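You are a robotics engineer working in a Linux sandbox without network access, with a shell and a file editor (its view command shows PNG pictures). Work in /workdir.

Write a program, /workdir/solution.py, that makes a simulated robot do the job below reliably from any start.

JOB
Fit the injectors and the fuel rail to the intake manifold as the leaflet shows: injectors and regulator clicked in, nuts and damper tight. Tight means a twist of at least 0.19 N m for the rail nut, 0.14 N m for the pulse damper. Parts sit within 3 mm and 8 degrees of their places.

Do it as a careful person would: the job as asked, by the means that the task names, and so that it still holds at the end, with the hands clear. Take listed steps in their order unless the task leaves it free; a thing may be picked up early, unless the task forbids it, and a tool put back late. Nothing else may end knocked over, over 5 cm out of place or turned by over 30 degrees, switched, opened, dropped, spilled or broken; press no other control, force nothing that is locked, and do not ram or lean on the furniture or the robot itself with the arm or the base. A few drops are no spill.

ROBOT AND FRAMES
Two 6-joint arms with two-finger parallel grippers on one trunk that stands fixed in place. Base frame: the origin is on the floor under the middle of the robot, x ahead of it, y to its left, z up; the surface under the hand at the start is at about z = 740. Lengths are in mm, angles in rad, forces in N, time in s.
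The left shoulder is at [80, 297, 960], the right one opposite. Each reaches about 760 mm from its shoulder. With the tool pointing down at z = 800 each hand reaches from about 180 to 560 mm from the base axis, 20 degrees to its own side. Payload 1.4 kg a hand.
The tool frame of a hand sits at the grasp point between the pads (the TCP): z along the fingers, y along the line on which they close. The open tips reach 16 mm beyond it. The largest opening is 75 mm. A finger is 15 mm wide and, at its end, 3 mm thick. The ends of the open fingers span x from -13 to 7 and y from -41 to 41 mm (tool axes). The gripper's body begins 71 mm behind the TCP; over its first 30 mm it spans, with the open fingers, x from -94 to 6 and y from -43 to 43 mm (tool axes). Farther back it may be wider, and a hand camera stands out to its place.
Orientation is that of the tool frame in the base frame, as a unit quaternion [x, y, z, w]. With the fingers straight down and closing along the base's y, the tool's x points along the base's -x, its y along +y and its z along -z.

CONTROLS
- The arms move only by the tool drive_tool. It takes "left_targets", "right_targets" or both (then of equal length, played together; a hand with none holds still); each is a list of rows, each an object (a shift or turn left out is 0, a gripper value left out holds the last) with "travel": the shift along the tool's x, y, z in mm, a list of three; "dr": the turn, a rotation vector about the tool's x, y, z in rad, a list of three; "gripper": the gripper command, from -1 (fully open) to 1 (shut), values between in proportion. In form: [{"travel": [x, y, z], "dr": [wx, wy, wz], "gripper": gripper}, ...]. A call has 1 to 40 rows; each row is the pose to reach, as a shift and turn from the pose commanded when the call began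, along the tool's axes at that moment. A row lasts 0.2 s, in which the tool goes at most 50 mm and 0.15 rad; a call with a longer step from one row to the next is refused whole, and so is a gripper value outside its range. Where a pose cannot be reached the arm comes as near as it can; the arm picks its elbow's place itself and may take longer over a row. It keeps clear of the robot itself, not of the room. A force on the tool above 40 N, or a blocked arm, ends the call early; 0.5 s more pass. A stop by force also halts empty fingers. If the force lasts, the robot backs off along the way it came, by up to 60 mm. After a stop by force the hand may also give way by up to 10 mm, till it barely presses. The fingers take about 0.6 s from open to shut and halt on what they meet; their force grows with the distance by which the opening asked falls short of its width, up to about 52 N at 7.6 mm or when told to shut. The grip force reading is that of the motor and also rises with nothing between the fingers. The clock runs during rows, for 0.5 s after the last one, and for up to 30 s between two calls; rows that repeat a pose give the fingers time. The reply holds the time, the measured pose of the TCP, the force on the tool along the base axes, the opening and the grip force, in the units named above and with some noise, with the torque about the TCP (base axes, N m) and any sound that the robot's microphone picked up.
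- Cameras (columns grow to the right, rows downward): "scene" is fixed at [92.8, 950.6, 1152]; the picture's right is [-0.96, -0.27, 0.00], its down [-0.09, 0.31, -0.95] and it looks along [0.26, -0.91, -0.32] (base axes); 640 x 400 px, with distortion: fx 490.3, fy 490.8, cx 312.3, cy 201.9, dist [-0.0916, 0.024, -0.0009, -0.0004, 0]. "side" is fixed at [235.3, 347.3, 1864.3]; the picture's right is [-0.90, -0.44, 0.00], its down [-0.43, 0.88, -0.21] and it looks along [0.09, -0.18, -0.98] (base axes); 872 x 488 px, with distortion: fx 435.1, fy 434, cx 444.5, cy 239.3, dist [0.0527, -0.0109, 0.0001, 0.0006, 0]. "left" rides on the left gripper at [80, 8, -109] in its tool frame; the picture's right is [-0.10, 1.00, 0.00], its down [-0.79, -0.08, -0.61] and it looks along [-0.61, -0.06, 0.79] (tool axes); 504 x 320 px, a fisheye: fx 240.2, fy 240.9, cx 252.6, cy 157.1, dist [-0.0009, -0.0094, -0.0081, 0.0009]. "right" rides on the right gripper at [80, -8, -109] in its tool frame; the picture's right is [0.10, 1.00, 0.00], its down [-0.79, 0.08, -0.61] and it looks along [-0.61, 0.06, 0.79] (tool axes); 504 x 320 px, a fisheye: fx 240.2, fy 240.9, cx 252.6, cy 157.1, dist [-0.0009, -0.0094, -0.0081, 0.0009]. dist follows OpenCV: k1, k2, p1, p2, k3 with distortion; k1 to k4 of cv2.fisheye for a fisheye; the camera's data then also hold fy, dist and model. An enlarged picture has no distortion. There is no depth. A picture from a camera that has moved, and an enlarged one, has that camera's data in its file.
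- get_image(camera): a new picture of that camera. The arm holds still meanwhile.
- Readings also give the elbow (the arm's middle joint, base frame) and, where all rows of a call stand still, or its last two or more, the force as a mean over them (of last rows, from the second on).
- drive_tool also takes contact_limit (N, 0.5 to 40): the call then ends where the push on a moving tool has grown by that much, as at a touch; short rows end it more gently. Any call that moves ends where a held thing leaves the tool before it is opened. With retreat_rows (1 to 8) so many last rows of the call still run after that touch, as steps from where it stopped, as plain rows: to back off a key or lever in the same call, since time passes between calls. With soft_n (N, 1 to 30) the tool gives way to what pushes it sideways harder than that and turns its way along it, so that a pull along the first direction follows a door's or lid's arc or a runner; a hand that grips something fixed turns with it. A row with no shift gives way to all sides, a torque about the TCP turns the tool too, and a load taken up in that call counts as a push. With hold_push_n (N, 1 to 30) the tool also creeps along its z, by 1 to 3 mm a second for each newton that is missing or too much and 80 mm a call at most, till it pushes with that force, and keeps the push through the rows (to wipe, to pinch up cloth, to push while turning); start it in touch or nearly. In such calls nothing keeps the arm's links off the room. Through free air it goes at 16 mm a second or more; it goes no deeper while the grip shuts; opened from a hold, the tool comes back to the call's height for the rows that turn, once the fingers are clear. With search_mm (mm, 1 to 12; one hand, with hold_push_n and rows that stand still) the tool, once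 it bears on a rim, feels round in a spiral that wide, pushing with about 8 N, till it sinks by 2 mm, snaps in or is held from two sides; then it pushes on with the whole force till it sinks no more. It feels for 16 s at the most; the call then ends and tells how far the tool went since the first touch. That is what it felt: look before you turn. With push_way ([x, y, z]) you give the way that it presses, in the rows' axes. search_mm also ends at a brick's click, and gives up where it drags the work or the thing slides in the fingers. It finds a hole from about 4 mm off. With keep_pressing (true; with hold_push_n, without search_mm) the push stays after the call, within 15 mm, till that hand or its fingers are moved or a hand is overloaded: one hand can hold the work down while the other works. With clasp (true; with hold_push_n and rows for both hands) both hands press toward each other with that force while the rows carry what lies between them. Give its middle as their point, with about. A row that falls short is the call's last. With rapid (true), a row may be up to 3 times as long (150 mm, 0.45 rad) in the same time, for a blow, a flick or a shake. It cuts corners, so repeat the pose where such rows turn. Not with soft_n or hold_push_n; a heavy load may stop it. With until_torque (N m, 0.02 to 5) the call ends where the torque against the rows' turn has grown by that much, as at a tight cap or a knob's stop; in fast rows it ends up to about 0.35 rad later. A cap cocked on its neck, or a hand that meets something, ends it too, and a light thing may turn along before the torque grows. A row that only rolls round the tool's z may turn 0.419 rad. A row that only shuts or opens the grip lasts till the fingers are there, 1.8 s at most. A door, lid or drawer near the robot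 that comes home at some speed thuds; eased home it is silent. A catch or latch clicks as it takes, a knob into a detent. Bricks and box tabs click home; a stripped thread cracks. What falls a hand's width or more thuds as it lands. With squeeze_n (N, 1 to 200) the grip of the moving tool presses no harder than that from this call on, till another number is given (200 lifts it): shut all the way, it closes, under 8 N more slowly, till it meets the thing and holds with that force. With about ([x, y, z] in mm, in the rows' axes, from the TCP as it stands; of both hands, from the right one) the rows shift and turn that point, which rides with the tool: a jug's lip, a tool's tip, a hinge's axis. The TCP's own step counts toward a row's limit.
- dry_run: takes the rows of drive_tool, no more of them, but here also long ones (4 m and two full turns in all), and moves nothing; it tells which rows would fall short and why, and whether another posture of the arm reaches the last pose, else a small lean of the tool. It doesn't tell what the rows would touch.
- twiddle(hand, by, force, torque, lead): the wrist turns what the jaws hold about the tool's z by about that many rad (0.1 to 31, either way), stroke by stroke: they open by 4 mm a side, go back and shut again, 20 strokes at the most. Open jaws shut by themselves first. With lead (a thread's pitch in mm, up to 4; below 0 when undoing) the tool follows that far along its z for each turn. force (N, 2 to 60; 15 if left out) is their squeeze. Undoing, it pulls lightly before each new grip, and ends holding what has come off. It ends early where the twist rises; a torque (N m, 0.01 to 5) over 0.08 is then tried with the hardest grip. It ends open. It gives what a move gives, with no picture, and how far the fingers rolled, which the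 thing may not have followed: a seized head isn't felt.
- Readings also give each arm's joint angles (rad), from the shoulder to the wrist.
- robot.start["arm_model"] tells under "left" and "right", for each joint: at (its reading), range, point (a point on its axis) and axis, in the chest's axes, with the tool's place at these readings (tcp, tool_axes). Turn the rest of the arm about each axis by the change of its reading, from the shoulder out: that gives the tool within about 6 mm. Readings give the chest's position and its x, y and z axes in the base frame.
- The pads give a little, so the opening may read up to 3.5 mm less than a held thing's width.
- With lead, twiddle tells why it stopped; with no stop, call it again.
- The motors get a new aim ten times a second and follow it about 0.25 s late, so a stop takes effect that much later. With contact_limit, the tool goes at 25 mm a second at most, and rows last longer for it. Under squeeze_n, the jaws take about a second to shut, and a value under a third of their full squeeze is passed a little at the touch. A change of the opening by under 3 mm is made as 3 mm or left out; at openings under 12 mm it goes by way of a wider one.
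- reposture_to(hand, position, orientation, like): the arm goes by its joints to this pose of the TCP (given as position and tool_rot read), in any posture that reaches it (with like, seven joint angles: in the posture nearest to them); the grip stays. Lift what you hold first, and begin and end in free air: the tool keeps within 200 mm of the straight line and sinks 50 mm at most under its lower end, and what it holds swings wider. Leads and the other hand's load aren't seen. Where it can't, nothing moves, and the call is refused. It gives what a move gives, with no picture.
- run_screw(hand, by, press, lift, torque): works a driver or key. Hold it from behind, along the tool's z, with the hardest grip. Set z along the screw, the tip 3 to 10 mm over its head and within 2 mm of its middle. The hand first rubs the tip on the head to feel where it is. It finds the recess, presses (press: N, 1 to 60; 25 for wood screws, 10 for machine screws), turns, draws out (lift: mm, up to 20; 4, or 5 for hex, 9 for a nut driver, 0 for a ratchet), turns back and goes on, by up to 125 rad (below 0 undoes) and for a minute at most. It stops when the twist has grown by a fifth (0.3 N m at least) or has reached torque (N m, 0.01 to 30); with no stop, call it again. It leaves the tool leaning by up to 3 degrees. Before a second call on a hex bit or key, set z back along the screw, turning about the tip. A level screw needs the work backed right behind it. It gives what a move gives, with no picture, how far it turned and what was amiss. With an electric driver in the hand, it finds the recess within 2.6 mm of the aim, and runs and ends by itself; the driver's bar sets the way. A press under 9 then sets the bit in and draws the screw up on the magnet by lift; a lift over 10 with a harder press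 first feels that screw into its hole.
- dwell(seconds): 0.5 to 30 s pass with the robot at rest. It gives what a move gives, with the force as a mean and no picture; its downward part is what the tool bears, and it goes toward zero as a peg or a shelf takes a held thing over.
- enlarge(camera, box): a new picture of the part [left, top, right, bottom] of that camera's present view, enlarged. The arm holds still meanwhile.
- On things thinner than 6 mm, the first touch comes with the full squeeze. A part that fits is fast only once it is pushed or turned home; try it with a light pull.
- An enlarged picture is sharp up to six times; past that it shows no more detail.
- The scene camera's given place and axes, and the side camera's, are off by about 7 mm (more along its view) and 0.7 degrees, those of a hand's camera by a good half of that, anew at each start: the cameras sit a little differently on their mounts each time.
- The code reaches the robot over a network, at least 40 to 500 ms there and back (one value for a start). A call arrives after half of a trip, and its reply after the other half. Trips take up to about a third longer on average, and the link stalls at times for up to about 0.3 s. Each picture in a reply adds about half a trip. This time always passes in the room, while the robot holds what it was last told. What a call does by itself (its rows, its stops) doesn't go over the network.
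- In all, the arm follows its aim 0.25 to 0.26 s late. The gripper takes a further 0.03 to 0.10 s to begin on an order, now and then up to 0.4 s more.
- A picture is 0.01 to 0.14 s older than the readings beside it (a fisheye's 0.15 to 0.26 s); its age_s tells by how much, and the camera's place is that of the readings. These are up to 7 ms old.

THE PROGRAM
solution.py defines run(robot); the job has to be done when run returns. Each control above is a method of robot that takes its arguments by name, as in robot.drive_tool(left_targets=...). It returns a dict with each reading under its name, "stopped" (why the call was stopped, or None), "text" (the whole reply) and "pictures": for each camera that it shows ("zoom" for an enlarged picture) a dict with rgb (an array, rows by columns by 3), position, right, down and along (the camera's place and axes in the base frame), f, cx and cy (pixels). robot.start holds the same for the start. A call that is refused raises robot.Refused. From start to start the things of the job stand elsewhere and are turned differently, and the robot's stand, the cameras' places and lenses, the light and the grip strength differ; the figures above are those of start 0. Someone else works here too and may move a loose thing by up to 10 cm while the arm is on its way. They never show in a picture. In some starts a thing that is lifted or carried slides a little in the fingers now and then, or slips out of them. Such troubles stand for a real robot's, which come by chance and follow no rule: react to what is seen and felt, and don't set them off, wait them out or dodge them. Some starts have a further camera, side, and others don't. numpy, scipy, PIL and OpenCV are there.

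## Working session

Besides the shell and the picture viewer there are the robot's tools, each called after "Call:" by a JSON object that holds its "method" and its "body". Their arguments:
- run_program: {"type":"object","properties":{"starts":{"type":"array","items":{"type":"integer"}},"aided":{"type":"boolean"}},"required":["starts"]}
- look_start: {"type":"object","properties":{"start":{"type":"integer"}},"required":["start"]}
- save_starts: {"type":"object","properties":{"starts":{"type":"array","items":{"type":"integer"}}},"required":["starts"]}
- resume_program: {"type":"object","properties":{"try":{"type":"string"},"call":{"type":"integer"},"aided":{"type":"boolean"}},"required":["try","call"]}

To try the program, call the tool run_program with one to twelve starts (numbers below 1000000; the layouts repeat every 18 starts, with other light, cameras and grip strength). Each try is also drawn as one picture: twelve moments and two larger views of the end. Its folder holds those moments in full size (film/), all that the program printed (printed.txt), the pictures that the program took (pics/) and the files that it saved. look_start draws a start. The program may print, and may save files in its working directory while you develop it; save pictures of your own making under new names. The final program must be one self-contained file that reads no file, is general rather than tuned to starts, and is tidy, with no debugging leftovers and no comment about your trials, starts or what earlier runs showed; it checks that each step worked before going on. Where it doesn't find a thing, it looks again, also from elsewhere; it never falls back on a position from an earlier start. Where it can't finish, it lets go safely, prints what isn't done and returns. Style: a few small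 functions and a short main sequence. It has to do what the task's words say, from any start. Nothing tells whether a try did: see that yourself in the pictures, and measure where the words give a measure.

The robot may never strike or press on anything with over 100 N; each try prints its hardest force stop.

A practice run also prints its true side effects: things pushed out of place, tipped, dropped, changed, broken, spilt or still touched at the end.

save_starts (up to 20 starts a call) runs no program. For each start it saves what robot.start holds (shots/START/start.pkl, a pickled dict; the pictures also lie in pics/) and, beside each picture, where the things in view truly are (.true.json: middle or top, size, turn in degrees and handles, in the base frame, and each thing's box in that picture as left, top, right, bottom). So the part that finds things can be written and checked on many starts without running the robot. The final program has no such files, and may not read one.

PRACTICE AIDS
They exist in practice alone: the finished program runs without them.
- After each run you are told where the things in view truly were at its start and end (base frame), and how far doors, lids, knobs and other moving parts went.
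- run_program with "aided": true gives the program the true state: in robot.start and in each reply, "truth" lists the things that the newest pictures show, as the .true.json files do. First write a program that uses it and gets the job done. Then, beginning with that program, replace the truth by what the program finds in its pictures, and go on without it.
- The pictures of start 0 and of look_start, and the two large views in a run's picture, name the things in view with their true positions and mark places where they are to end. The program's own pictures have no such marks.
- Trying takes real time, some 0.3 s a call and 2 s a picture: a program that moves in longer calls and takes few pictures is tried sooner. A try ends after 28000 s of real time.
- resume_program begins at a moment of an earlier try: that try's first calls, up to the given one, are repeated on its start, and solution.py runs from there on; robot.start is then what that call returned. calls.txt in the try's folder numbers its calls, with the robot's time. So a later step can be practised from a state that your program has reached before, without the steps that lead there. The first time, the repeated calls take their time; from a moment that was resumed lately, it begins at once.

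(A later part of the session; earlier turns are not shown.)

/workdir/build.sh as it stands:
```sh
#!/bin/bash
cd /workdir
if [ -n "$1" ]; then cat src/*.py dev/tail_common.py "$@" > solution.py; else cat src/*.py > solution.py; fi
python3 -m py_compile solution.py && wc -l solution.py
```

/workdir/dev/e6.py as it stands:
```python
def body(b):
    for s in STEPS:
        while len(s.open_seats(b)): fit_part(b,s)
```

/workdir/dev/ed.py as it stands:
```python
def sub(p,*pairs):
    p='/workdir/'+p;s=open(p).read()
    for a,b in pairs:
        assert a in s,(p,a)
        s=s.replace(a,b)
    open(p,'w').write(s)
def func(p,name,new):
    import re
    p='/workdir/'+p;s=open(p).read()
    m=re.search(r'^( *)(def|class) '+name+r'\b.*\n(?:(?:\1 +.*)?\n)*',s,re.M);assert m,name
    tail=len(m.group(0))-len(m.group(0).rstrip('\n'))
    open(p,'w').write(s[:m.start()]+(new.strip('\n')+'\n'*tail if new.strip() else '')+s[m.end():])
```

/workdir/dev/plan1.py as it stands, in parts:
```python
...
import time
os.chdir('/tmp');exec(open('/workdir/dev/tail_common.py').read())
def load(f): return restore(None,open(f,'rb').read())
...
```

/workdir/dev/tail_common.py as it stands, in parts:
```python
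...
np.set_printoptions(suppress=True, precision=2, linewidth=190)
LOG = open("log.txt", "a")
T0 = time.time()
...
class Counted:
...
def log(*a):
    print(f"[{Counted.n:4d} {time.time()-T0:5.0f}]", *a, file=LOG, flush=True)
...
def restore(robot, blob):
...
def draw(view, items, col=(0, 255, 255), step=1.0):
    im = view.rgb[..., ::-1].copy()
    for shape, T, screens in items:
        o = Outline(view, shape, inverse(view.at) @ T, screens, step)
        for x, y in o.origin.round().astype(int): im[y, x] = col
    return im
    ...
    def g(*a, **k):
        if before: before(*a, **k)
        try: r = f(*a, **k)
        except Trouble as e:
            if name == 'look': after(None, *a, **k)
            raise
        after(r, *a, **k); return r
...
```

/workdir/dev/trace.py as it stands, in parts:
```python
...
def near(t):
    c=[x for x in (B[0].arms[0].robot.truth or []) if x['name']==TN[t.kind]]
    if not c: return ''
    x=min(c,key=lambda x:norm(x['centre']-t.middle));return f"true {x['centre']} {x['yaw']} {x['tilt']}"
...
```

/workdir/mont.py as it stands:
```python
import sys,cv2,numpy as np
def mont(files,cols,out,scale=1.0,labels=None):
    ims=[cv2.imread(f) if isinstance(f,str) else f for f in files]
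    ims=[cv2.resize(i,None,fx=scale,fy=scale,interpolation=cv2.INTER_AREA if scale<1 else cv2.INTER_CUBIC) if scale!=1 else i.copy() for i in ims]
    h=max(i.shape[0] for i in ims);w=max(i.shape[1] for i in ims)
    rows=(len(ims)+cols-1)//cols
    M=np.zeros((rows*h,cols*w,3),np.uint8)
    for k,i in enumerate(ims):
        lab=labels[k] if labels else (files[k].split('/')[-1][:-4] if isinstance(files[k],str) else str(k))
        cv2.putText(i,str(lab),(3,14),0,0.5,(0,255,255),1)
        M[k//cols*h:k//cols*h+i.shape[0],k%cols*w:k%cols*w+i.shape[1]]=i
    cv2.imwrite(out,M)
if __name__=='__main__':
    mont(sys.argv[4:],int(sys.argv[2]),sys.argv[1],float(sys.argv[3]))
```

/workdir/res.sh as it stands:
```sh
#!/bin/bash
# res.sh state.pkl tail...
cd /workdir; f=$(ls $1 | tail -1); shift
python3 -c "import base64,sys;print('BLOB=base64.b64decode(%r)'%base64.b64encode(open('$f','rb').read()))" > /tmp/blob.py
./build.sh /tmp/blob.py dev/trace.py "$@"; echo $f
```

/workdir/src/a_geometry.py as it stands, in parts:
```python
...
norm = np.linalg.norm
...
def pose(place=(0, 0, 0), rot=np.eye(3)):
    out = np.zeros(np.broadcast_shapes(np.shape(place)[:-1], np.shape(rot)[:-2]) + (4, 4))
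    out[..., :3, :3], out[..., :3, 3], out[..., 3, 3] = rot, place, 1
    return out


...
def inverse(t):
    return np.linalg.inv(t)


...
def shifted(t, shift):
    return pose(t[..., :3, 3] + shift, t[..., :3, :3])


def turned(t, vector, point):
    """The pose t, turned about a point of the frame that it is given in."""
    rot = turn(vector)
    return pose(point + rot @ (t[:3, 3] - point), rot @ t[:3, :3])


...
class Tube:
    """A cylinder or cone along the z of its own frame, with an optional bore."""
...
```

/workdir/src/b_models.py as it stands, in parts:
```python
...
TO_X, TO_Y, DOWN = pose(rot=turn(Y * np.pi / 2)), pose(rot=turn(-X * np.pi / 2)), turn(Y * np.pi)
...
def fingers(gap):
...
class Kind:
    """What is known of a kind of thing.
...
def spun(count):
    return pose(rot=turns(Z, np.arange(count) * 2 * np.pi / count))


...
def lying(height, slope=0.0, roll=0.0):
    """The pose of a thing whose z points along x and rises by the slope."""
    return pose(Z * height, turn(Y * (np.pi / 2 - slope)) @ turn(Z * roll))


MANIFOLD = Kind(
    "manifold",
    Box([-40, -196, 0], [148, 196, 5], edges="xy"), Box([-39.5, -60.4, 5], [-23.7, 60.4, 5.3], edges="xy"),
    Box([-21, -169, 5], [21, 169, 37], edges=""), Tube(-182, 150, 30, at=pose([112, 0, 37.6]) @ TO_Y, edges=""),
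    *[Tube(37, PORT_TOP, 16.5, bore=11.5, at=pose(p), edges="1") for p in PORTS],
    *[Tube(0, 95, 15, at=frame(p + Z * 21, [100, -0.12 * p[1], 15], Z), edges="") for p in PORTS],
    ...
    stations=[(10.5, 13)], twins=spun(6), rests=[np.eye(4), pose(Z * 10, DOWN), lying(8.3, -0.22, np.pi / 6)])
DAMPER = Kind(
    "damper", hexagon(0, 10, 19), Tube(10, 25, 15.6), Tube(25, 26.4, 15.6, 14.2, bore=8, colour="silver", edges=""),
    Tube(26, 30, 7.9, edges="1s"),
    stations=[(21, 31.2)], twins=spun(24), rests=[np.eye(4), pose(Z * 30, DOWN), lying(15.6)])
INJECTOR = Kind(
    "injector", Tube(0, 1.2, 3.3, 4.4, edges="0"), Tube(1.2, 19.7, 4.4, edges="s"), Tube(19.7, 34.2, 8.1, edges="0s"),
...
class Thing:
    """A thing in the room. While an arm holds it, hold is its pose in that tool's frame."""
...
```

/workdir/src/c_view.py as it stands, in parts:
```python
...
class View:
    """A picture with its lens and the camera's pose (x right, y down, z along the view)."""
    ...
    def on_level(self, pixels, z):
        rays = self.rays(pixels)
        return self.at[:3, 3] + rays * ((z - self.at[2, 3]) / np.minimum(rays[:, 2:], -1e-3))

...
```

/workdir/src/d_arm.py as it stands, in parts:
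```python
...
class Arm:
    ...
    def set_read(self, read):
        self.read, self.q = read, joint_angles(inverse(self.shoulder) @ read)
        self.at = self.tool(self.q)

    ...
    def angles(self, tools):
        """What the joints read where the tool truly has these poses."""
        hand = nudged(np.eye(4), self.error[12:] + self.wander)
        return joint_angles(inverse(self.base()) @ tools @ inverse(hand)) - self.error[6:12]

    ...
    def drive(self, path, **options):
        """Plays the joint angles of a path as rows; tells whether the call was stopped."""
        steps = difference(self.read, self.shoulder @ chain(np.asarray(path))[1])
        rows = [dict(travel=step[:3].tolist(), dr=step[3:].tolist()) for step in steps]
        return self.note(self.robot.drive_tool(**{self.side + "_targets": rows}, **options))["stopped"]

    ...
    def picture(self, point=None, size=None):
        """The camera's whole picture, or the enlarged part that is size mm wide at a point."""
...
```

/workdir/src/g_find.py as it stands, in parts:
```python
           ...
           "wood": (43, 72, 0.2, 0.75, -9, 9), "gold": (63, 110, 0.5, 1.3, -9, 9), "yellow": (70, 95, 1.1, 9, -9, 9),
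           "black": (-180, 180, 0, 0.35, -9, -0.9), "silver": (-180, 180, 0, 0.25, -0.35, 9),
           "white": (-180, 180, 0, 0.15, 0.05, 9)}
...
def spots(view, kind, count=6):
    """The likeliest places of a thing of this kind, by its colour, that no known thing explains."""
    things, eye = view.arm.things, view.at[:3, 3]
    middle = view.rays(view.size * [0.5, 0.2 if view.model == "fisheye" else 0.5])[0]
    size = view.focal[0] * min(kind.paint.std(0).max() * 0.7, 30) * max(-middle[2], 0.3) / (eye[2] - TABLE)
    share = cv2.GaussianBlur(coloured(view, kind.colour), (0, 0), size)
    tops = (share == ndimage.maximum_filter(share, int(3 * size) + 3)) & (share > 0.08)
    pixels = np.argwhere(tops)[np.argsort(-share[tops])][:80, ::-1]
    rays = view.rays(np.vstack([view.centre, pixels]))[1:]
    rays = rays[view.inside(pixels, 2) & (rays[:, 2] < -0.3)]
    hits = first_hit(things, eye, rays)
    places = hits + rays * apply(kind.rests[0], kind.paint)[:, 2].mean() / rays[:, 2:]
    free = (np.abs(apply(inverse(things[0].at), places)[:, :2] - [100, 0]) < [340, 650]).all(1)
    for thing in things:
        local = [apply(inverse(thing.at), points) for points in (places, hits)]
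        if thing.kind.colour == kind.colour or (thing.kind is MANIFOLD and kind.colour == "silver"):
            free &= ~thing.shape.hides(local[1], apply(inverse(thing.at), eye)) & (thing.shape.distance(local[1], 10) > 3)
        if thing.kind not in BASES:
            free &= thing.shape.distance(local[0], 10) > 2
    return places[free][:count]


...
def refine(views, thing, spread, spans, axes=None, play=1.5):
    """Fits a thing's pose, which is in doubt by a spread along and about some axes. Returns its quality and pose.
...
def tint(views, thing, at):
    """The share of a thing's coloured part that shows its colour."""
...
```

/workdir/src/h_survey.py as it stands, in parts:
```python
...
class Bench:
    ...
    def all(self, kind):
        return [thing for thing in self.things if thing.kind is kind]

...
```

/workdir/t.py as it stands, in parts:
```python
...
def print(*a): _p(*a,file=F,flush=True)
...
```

View /tmp/m.png

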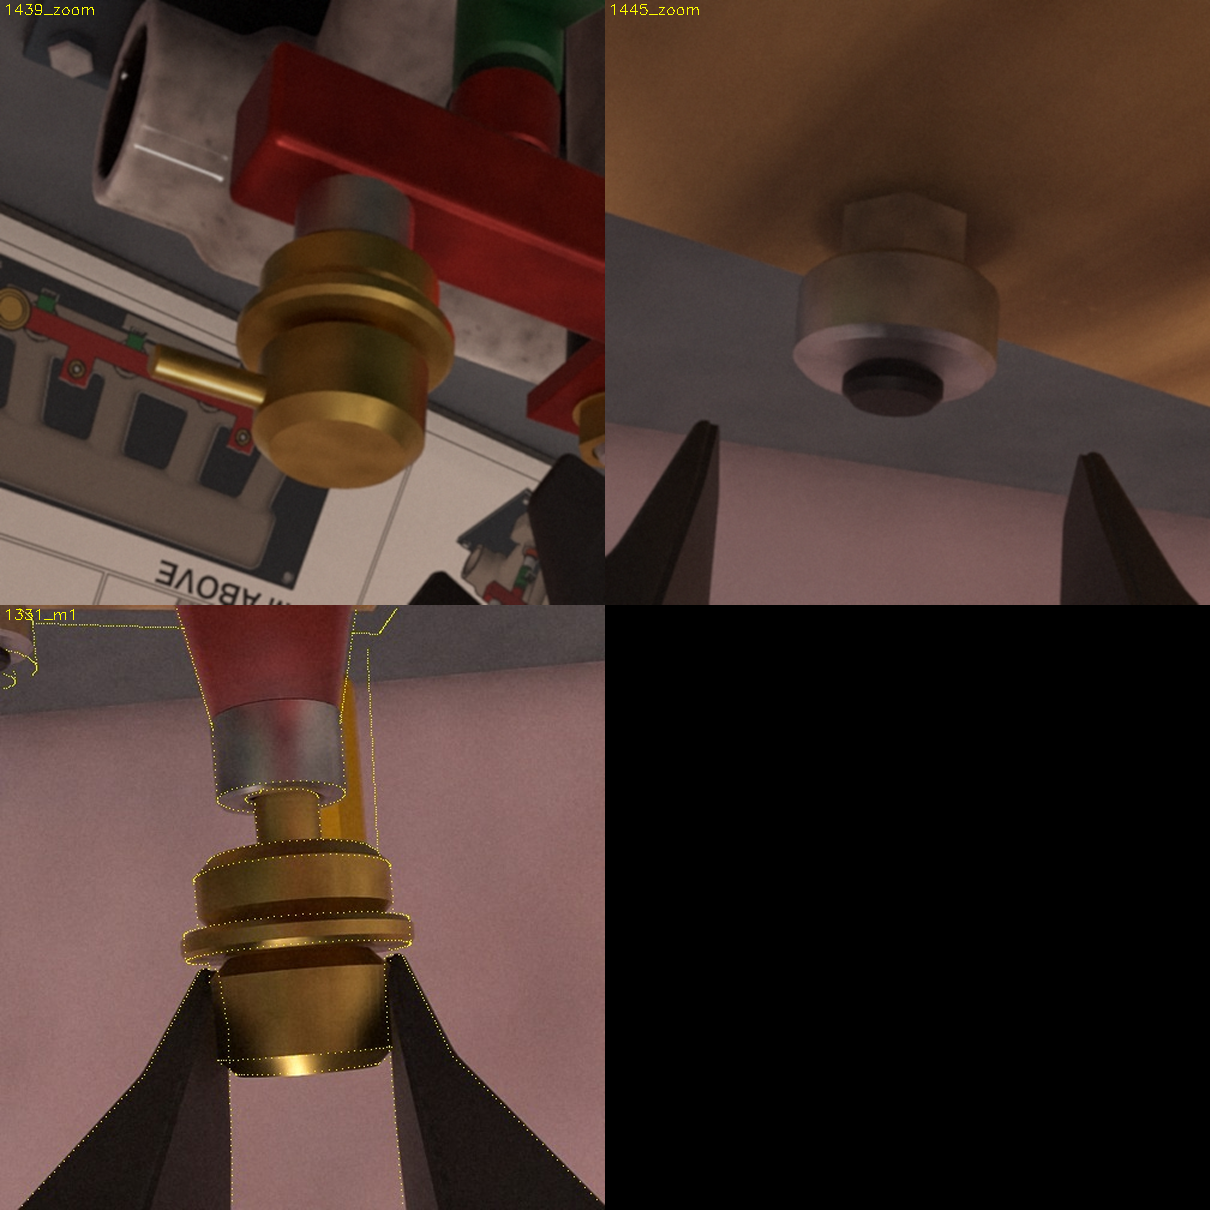

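```bash
cd /workdir; cat >> dev/lib.py <<'E'
def state(path):
    import glob as g
    src=open('/workdir/dev/tail_common.py').read().replace('open("log.txt", "a")','open("/tmp/log.txt","a")')
    if 'restore' not in globals(): exec(src,globals())
    return restore(None,open(sorted(g.glob(path))[-1],'rb').read())
def pic(path,arm):
    d=json.load(open(path.replace('.png','.json')));d['rgb']=cv2.imread(path)[...,::-1]
    view=View(d);arm.set_read(view.given@inverse(arm.given_mount))
    view.at,view.arm=arm.at@arm.mount,arm;view.hand=[(fingers(round(arm.gap)),inverse(arm.mount))]
    return view
E
cat > dev/d1.py <<'E'
import sys;sys.path.insert(0,'dev')
import lib;from lib import *
b=state('runs/028_start0/st/*end*');arm=b.arms[1];t=b.all(DAMPER)[0]
v=pic('runs/028_start0/pics/1445_zoom.png',arm)
ims=[draw(v,[(t.shape,t.at)],k=1)]
for sh in ([0,0,0],[4,0,0],[-4,0,0]):
    u=Thing(DAMPER,shifted(t.at,sh))
    q,at=refine([v],u,[4]*3+[.012,.012,.06],[8,4,1.2]);print(q,tint([v],u,at),at[:3,3]-t.at[:3,3])
    ims.append(draw(v,[(t.shape,at)],k=1))
cv2.imwrite('/tmp/m.png',np.hstack([cv2.resize(i[130:380,130:380],None,fx=1.5,fy=1.5) for i in ims]))
E
python3 dev/d1.py
```

```text
0.1411831691766317 0.1391129 [ 0.21 -2.42  0.65]
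0.14913769193951276 0.2027004 [-0.13 -0.77  0.36]
0.2364324332369861 0.19512194 [-0.48  1.15  1.55]
```

View /tmp/m.png

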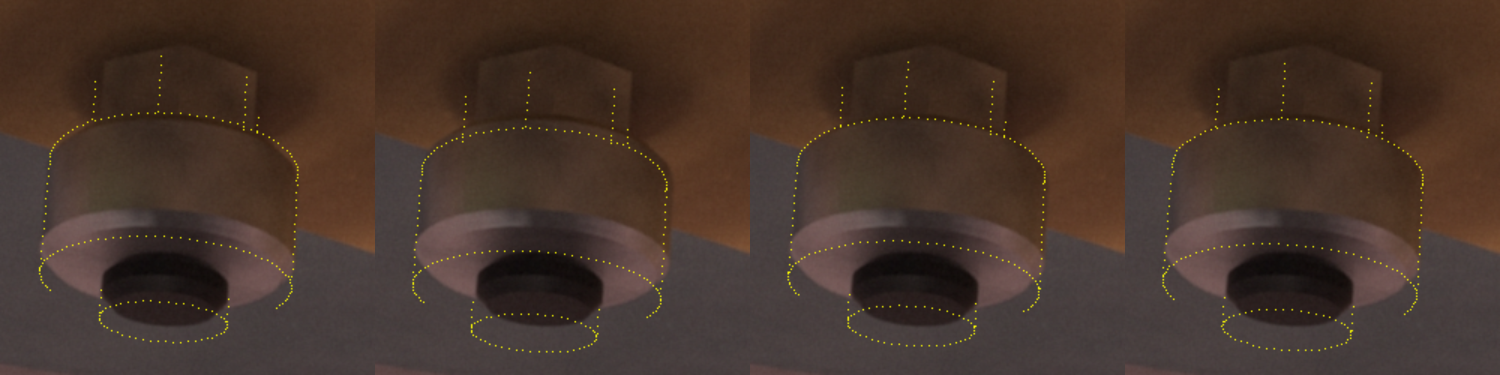

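```bash
cd /workdir; cat > dev/d1.py <<'E'
import sys;sys.path.insert(0,'dev')
import lib;from lib import *
from scipy.optimize import least_squares
b=state('runs/028_start0/st/*end*');arm=b.arms[1];t=b.all(DAMPER)[0]
v=pic('runs/028_start0/pics/1445_zoom.png',arm)
im=np.clip((v.rgb[...,::-1]/255.)**.6*1.5*255-40,0,255).astype(np.uint8)
c=cv2.resize(im[140:365,145:345],None,fx=5,fy=5,interpolation=cv2.INTER_CUBIC)
for x in range(150,345,10): cv2.putText(c,str(x),((x-145)*5-10,12),0,.35,(0,255,255))
for y in range(150,365,10): cv2.putText(c,str(y),(0,(y-140)*5+5),0,.35,(0,255,255))
cv2.imwrite('/tmp/m.png',c)
print(v.at[:3,3]-t.at[:3,3],v.focal)
E
python3 dev/d1.py; grep -h -A8 '"pulse damper"' shots/0/pics/000_side.true.json | tr -d ' \n' | cut -c1-300
```

```text
[-48.08 155.31  83.49] [915.5 915.5]
{"time_s":0.0,"things":[{"name":"injectorseal","centre":[427.0,391.0,772.0],"size":[22.0,22.0,13.0],"yaw":-90.0,"tilt":0,"foot_top_z":[766.0,779.0],"box":[360,308,370,317]},{"name":"injectorseal","centre":[452.0,359.0,772.0],"size":[22.0,22.0,13.0],"yaw":-90.0,"tilt":0,"foot_top_z":[766.0,779.0],"bo
```

View /tmp/m.png

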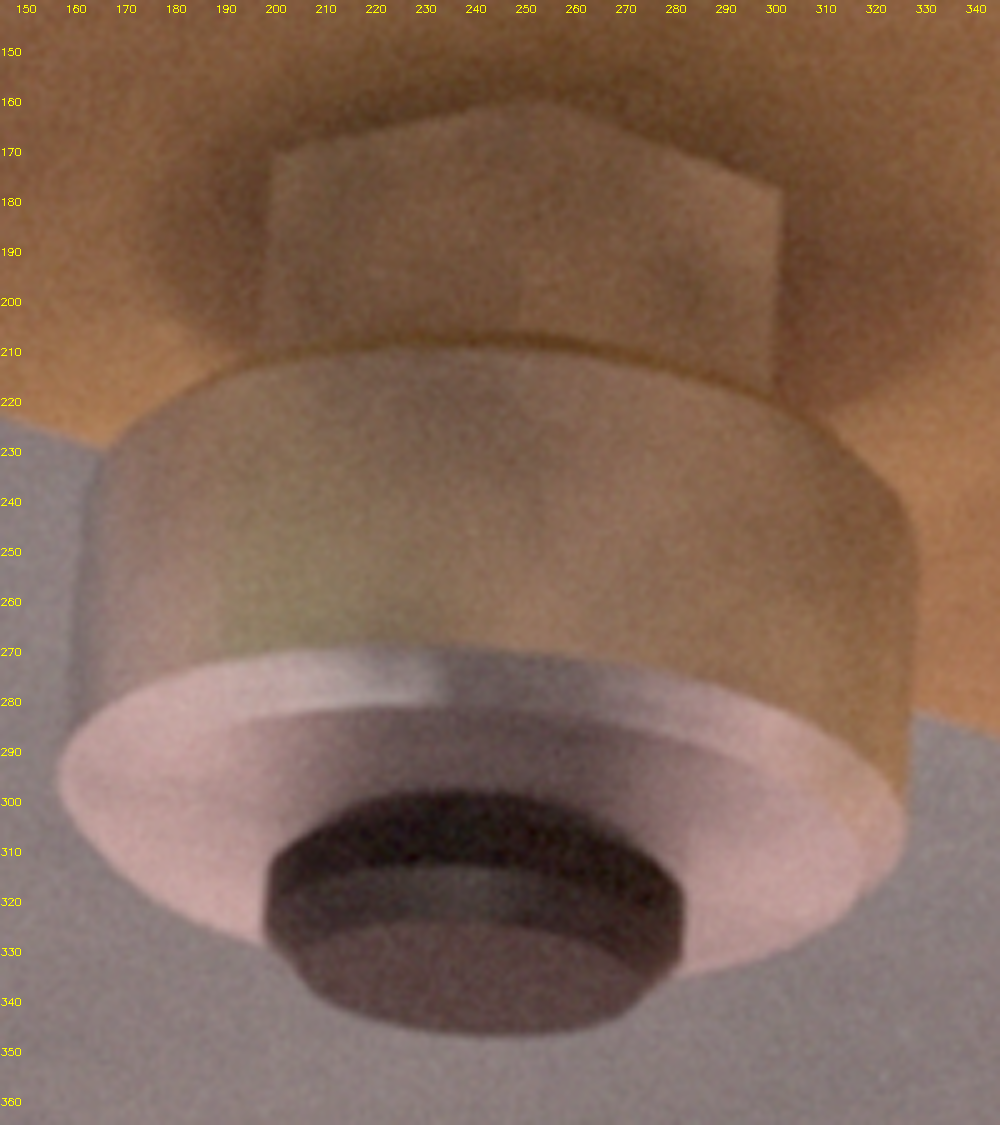

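```bash
cd /workdir; cat > dev/d1.py <<'E'
import sys;sys.path.insert(0,'dev')
import lib;from lib import *
from scipy.optimize import least_squares
print([(t['size'],t['foot_top_z'],t['yaw']) for k in range(4) for t in json.load(open(f'shots/{k}/pics/000_scene.true.json'))['things'] if t['name']=='pulse damper'])
b=state('runs/028_start0/st/*end*');arm=b.arms[1];t=b.all(DAMPER)[0]
v=pic('runs/028_start0/pics/1445_zoom.png',arm)
C=[([(180,219),(200,211),(235,208),(270,211),(300,221),(320,237)],15.6,10),([(160,291),(180,275),(225,269),(270,273),(300,283),(322,300),(157,296),(326,305)],15.6,22),
([(195,283),(230,281),(270,286),(300,299),(185,323),(300,330)],14,24),([(205,306),(235,297),(265,303),(199,312),(280,316)],8,25),([(205,319),(235,312),(265,318),(198,326),(281.5,329)],8,28),([(210,329),(235,324),(260,327),(273,337),(245,346.5),(215,342)],6.5,30),([(199,170),(253,160),(301,177)],11,0)]
def res(x):
    o=[];c=t.at[:2,3]+x[:2];z0=t.at[2,3]-2.6+x[2]
    for (P,_,_),(r,z) in zip(C,x[3:].reshape(-1,2)):
        o+=list(norm(v.on_level(np.array(P,float),z0+z)[:,:2]-c,axis=1)-r)
    q=x[3:].reshape(-1,2)
    return np.r_[o,5*(q[5,1]-30),5*q[6,1],5*(q[0,0]-q[1,0]),5*(q[3,0]-q[4,0]),.02*x[2],.5*(q[2,1]-q[3,1])]
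r=least_squares(res,np.r_[0,0,0,np.ravel([c[1:] for c in C])]);print(r.x[:3],r.x[3:].reshape(-1,2),np.abs(r.fun).max())
E
python3 dev/d1.py
```

```text
[([32.0, 31.0, 30.0], [766.0, 796.0], -103.0), ([32.0, 31.0, 30.0], [766.0, 796.0], -95.0), ([32.0, 31.0, 30.0], [766.0, 796.0], -90.0), ([32.0, 31.0, 30.0], [766.0, 796.0], -67.0)]
[ 1.43 -4.08 -0.57] [[15.83 11.85]
 [15.85 23.32]
 [14.47 25.05]
 [ 7.73 25.42]
 [ 7.74 28.29]
 [ 6.51 30.  ]
 [11.51  0.  ]] 0.7938560156025414
```

```bash
cd /workdir; python3 - <<'E'
import sys;sys.path.insert(0,'dev')
from ed import *
s=open('src/b_models.py').read();a=s.index('DAMPER = Kind(');b=s.index('INJECTOR = Kind(')
open('src/b_models.py','w').write(s[:a]+'''DAMPER = Kind(
    "damper", Tube(0, 10, 10.5, edges=""), Tube(10, 11.7, 14.3, 15.7, edges=""), Tube(11.7, 23.3, 15.7),
    Tube(23.3, 25, 15.7, 14.3, edges=""), Tube(25, 28.3, 7.7, colour="dark", edges="0s"), Tube(28.3, 30, 7.7, 6.5, edges="1s"),
    stations=[(20, 31.4)], twins=spun(24), rests=[np.eye(4), pose(Z * 30, DOWN), lying(15.7)])
'''+s[b:])
sub('src/g_find.py',('"silver": (-180, 180, 0, 0.25, -0.35, 9)','"dark": (-180, 180, 0, 0.35, -9, -0.55)'),
(' or (thing.kind is MANIFOLD and kind.colour == "silver")',''))
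E
cat > dev/d1.py <<'E'
import sys;sys.path.insert(0,'dev')
import lib;from lib import *
b=state('runs/028_start0/st/*end*');arm=b.arms[1];t=b.all(DAMPER)[0]
v=pic('runs/028_start0/pics/1445_zoom.png',arm)
for sh in ([0,0,0],[4,0,0],[-4,0,0],[0,0,-3]):
    u=Thing(DAMPER,shifted(t.at,sh))
    q,at=refine([v],u,[4]*3+[.012,.012,.06],[8,4,1.2]);print(q,tint([v],u,at),at[:3,3]-t.at[:3,3])
E
python3 dev/d1.py; sed -n 1,40p dev/t_survey.py
```

```text
0.32426258325026314 0.0 [ 0.32 -1.36 -1.95]
0.3442117216216807 0.0 [ 1.65 -4.11 -3.07]
0.3409765323882147 0.0 [ 0.84 -4.77 -3.17]
0.6885689913002085 0.5714286 [ 0.14 -0.76 -1.26]
def after_inspect(r,bench,kind,place):
    log('inspect',kind.name,place.round(),f'{r[0]:.2f}',r[1] is not None and rel(bench,r[1]))
    if r[1] is not None: snap(LAST[0],f'insp_{kind.name}_{r[0]:.2f}',[Thing(kind,r[1])])
LAST=[None]
traced('close_view',lambda r,*a:r and LAST.__setitem__(0,r))
traced('inspect',after_inspect)
traced('find_large',lambda r,v,k:log('large',k.name,f'{r[0]:.2f}'))
def run(robot):
    robot=Counted(robot);bench=Bench(robot)
    try:
        survey(bench)
        for t in bench.things: log(t.kind.name,rel(bench,t.at))
        log(bench.manifold.at[:3,3]);save(bench,'survey')
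        print({k.name:len(bench.all(k)) for k in PARTS},Counted.n)
    except Exception: log(traceback.format_exc());print(traceback.format_exc())
```

```bash
cd /workdir; ./res.sh 'runs/027_start0/st/1364_reg*' dev/e6.py
```

```text
1962 solution.py
runs/027_start0/st/1364_regulator.pkl
```

Call:
{"method": "resume_program", "body": {"try": "runs/027_start0", "call": 1364, "aided": true}}

```text
start 0: the program ran to its end; ended at 2234 s after 110 calls; force stops 0; side effects: none; picture: runs/029_start0/film.png
truly, at the start (base frame, mm): injector seal middle [427.0, 391.0, 772.0], turned -90.0 degrees; injector seal middle [452.0, 359.0, 772.0], turned -90.0 degrees; injector seal middle [428.0, 327.0, 772.0], turned -90.0 degrees; injector seal middle [452.0, 295.0, 772.0], turned -90.0 degrees; rail spacer middle [319.0, -248.0, 783.0], turned -103.0 degrees; rail spacer middle [308.0, -297.0, 783.0], turned -103.0 degrees; fuel rail middle [314.0, 38.0, 777.0], turned -90.0 degrees; fuel injector middle [364.0, 306.0, 749.0], turned -13.0 degrees; fuel injector middle [533.0, 253.0, 749.0], turned -42.0 degrees; fuel injector middle [297.0, 401.0, 749.0], turned -86.0 degrees; fuel injector middle [378.0, 73.0, 753.0], turned -173.0 degrees; rail nut middle [377.0, -261.0, 771.0], turned -103.0 degrees; rail nut middle [366.0, -310.0, 771.0], turned -103.0 degrees; pressure regulator middle [573.0, -301.0, 758.0], turned 25.0 degrees; pulse damper middle [328.0, -346.0, 781.0], turned -103.0 degrees; yellow nut driver middle [441.0, -365.0, 808.0], turned -103.0 degrees
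truly, at the end (base frame, mm): injector seal middle [425.0, -44.0, 789.0], turned -62.0 degrees; injector seal middle [425.0, 44.0, 789.0], turned -134.0 degrees; injector seal middle [425.0, -132.0, 789.0], turned -124.0 degrees; injector seal middle [425.0, 132.0, 789.0], turned 47.0 degrees; rail spacer middle [452.0, -88.0, 855.0], turned -56.0 degrees; rail spacer middle [451.0, 87.0, 855.0], turned 3.0 degrees; fuel rail middle [440.0, 0.0, 867.0], turned -90.0 degrees; fuel injector middle [416.0, -44.0, 816.0], turned -89.0 degrees; fuel injector middle [416.0, 44.0, 816.0], turned -92.0 degrees; fuel injector middle [416.0, -132.0, 816.0], turned -90.0 degrees; fuel injector middle [416.0, 132.0, 816.0], turned -90.0 degrees; rail nut middle [451.0, -88.0, 883.0], turned -47.0 degrees; rail nut middle [451.0, 88.0, 883.0], turned 22.0 degrees; pressure regulator middle [425.0, -167.0, 902.0], turned -89.0 degrees; pulse damper middle [426.0, 160.0, 896.0], turned 68.0 degrees; yellow nut driver middle [441.0, -365.0, 808.0], turned -103.0 degrees
                             ~~~~~~~~^^^^^
  File "solution.py", line 1896, in g
    try: r = f(*a, **k)
             ~^^^^^^^^^
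  File "solution.py", line 1827, in fit_part
    raise Trouble(f"the {step.kind.name} does not sit in its place")
<run_path>.Trouble: the damper does not sit in its place
```

```bash
cd /workdir; cut -c1-190 runs/029_start0/log.txt
```

```text
[1366     2] grip right damper h20 t0.75 [ -99.  -345.8   28.6] z[ 0.01 -0.    1.  ] x[-1.    0.    0.01]
[1370     4]   look right damper 0.66 moved [ 0.3 -0.9 -1.9] [ -98.6 -346.9   26.7] z[0.   0.01 1.  ] x[-1.  0.  0.]
[1373     5]   look right damper 0.67 moved [ 0.4  0.1 -0.6] [ -98.3 -346.7   26. ] z[0. 0. 1.] x[-1.  0.  0.]
[1376     6]     gripped r F [-0.5  0.6  0.9] gap 30.2 [ -97.8 -346.5   45.7]
[1379     8]   hold right 0.63 [ 0.1  0.7  0.5  0.2 -1.5  0. ] gap 30.2
[1388    17]   measure 0.61 0.4s r[ 0.5  0.6 -2.3] l[ 1.7  3.  -0. ] hold[ 0.   1.2 -0.1  0.9 -0.5 -0.2] [  3.2 164.4 159.1] z[-0.03 -0.    1.  ] x[ 0.96 -0.28  0.02]
[1399    23]   measure 0.62 0.4s r[-0.5 -0.4  0.2] l[ 0.   0.1 -0.1] hold[-0.2  0.8 -0.2  0.1 -0.1  0. ] [ -0.1 161.1 150.4] z[-0.01 -0.    1.  ] x[ 0.96 -0.26  0.01]
[1407    28]   measure 0.62 0.4s r[-1.6 -0.3  0.7] l[-0.3 -1.6  0.6] hold[-0.1  0.  -0.  -0.   0.3 -0. ] [ -1.2 160.2 151.4] z[0. 0. 1.] x[ 0.97 -0.26 -0.  ]
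[1418    34]   measure 0.59 0.3s r[ 0.3 -0.1  0.7] l[-0.1  0.   0.2] hold[ 0.   0.1  0.   0.  -0.1  0. ] [  1.2 160.  154.9] z[-0.01 -0.    1.  ] x[ 0.97 -0.26  0.  ]
[1420    38]     push4  r F [-4.2 -5.2  1.4] gap 30.5 load [  0.7 161.3 144.5] z[-0.   -0.01  1.  ] x[ 0.97 -0.25  0.  ]
[1421    41]     swing 1.05 False [ -0.9 159.1 163.3] Mz 0.09 gap 30.2 z 143.5 true [426.0, 160.0, 900.0] 4.0 0
[1425    44]   strokes left 0.85 ('t0.00', array([-4.97, -8.12]))
[1425    44]   strokes right -0.11 ('t0.75', array([-4.71, -5.76]))
[1431    48]   measure 0.71 0.1s l[ 1.2 -0.2 -2. ] [  0.7 160.3 146.8] z[-0. -0.  1.] x[ 0.26 -0.97 -0.  ]
[1434    55]     swing 3.14 False [ -0.5 160.7 165.7] Mz 0.03 gap 30.2 z 147.0 true [426.0, 160.0, 899.0] -177.0 0
[1439    64]     swing 3.14 False [ -0.7 161.5 164.9] Mz 0.03 gap 30.2 z 146.3 true [426.0, 160.0, 898.0] 2.0 0
[1444    74]     swing 3.14 False [ -1.  161.3 164.3] Mz 0.05 gap 30.2 z 145.7 true [426.0, 160.0, 898.0] -179.0 0
[1449    83]     swing 3.14 False [ -0.8 161.2 163.6] Mz 0.05 gap 30.2 z 145.1 true [426.0, 160.0, 897.0] 0.0 0
[1454    86]   measure 0.71 0.1s l[-0.7 -0.3 -0.4] [  0.5 160.3 144. ] z[-0. -0.  1.] x[-0.25 -0.97 -0.  ]
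[1457    94]     swing 3.14 False [ -0.1 162.5 163.4] Mz 0.09 gap 30.2 z 144.5 true [426.0, 160.0, 896.0] -179.0 0
[1462   102]    !! drive_tool stopped in row 14 (left hand): the torque grew by the amount asked; the commanded pose is now the measured one {} ['stopped in row 14 (left hand): the torque gr
[1462   102]     swing 3.14 True [ -1.  160.3 163.3] Mz -0.17 gap 30.2 z 143.9 true [426.0, 160.0, 896.0] 81.0 0
[1469   109]     tighten True 0.25 0.80 0.26 30.2 true [426.0, 160.0, 896.0] 68.0 0
[1474   111]   measure 0.67 0.3s l[ 1.8 -0.7 -0.1] [ -0.4 160.8 143.5] z[-0.    0.01  1.  ] x[ 0.8  -0.6   0.01]
[1474   112]   seated False 1 true [426.0, 160.0, 896.0] 68.0 0
[1474   112] Traceback (most recent call last):
  File "solution.py", line 1934, in run
    try: body(bench)
         ~~~~^^^^^^^
  File "solution.py", line 1962, in body
    while len(s.open_seats(b)): fit_part(b,s)
                                ~~~~~~~~^^^^^
  File "solution.py", line 1896, in g
    try: r = f(*a, **k)
             ~^^^^^^^^^
  File "solution.py", line 1827, in fit_part
    raise Trouble(f"the {step.kind.name} does not sit in its place")
<run_path>.Trouble: the damper does not sit in its place
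```

```bash
cd /workdir; cat > dev/e7.py <<'E'
def body(b):
    arm=b.arms[0];t=b.all(DAMPER)[0];o=[]
    for i in range(36):
        arm.drive(arm.angles(turned(arm.at, -Z * 0.04, t.at[:3, 3])[None].repeat(3, 0)))
        o.append(round(float(arm.moment[2]),2))
        if i%6==5: arm.picture(t.middle,60);log(o,arm.gap,near(t));o=[]
E
./res.sh 'runs/029_start0/st/1474_end*' dev/e7.py
```

```text
1965 solution.py
runs/029_start0/st/1474_end.pkl
```

Call:
{"method": "resume_program", "body": {"try": "runs/029_start0", "call": 1469, "aided": true}}

```text
start 0: the program ran to its end; ended at 2282 s after 42 calls; force stops 0; side effects: fr damper is still touched; picture: runs/030_start0/film.png
truly, at the start (base frame, mm): injector seal middle [427.0, 391.0, 772.0], turned -90.0 degrees; injector seal middle [452.0, 359.0, 772.0], turned -90.0 degrees; injector seal middle [428.0, 327.0, 772.0], turned -90.0 degrees; injector seal middle [452.0, 295.0, 772.0], turned -90.0 degrees; rail spacer middle [319.0, -248.0, 783.0], turned -103.0 degrees; rail spacer middle [308.0, -297.0, 783.0], turned -103.0 degrees; fuel rail middle [314.0, 38.0, 777.0], turned -90.0 degrees; fuel injector middle [364.0, 306.0, 749.0], turned -13.0 degrees; fuel injector middle [533.0, 253.0, 749.0], turned -42.0 degrees; fuel injector middle [297.0, 401.0, 749.0], turned -86.0 degrees; fuel injector middle [378.0, 73.0, 753.0], turned -173.0 degrees; rail nut middle [377.0, -261.0, 771.0], turned -103.0 degrees; rail nut middle [366.0, -310.0, 771.0], turned -103.0 degrees; pressure regulator middle [573.0, -301.0, 758.0], turned 25.0 degrees; pulse damper middle [328.0, -346.0, 781.0], turned -103.0 degrees; yellow nut driver middle [441.0, -365.0, 808.0], turned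 -103.0 degrees
truly, at the end (base frame, mm): injector seal middle [425.0, -44.0, 789.0], turned -62.0 degrees; injector seal middle [425.0, 44.0, 789.0], turned -134.0 degrees; injector seal middle [425.0, -132.0, 789.0], turned -124.0 degrees; injector seal middle [425.0, 132.0, 789.0], turned 47.0 degrees; rail spacer middle [451.0, -88.0, 855.0], turned -56.0 degrees; rail spacer middle [451.0, 87.0, 855.0], turned 3.0 degrees; fuel rail middle [440.0, 0.0, 867.0], turned -90.0 degrees; fuel injector middle [416.0, -44.0, 816.0], turned -89.0 degrees; fuel injector middle [416.0, 44.0, 816.0], turned -92.0 degrees; fuel injector middle [416.0, -132.0, 816.0], turned -90.0 degrees; fuel injector middle [416.0, 132.0, 816.0], turned -90.0 degrees; rail nut middle [451.0, -88.0, 883.0], turned -47.0 degrees; rail nut middle [451.0, 88.0, 883.0], turned 22.0 degrees; pressure regulator middle [425.0, -167.0, 902.0], turned -89.0 degrees; pulse damper middle [426.0, 160.0, 896.0], turned 66.0 degrees; rail rest middle [300.0, 38.0, 754.0], turned -90.0 degrees
```

```bash
cd /workdir; cut -c1-190 runs/030_start0/log.txt
```

```text
[1481    92] [0.27, 0.36, 0.61, 0.72, 0.63, 0.55] 30.5 true [426.0, 160.0, 896.0] 63.0 0
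[1488    97] [0.5, 0.36, 0.33, 0.24, 0.19, 0.27] 30.0 true [426.0, 160.0, 896.0] 63.0 0
[1495   104] [0.44, 0.56, 0.69, 0.58, 0.53, 0.47] 30.8 true [426.0, 160.0, 896.0] 63.0 0
[1502   110] [0.38, 0.36, 0.16, 0.25, 0.31, 0.43] 30.0 true [426.0, 160.0, 896.0] 63.0 0
[1509   117] [0.49, 0.65, 0.64, 0.53, 0.44, 0.17] 30.0 true [426.0, 160.0, 896.0] 63.0 0
[1514   122]    !! drive_tool stopped in row 3 (left hand): the held thing left the tool; the commanded pose is now the measured one {} ['stopped in row 3 (left hand): the held thing left th
[1516   123] [0.2, 0.26, 0.34, 0.41, 0.04, 0.03] 0.0 true [426.0, 160.0, 896.0] 66.0 0
```

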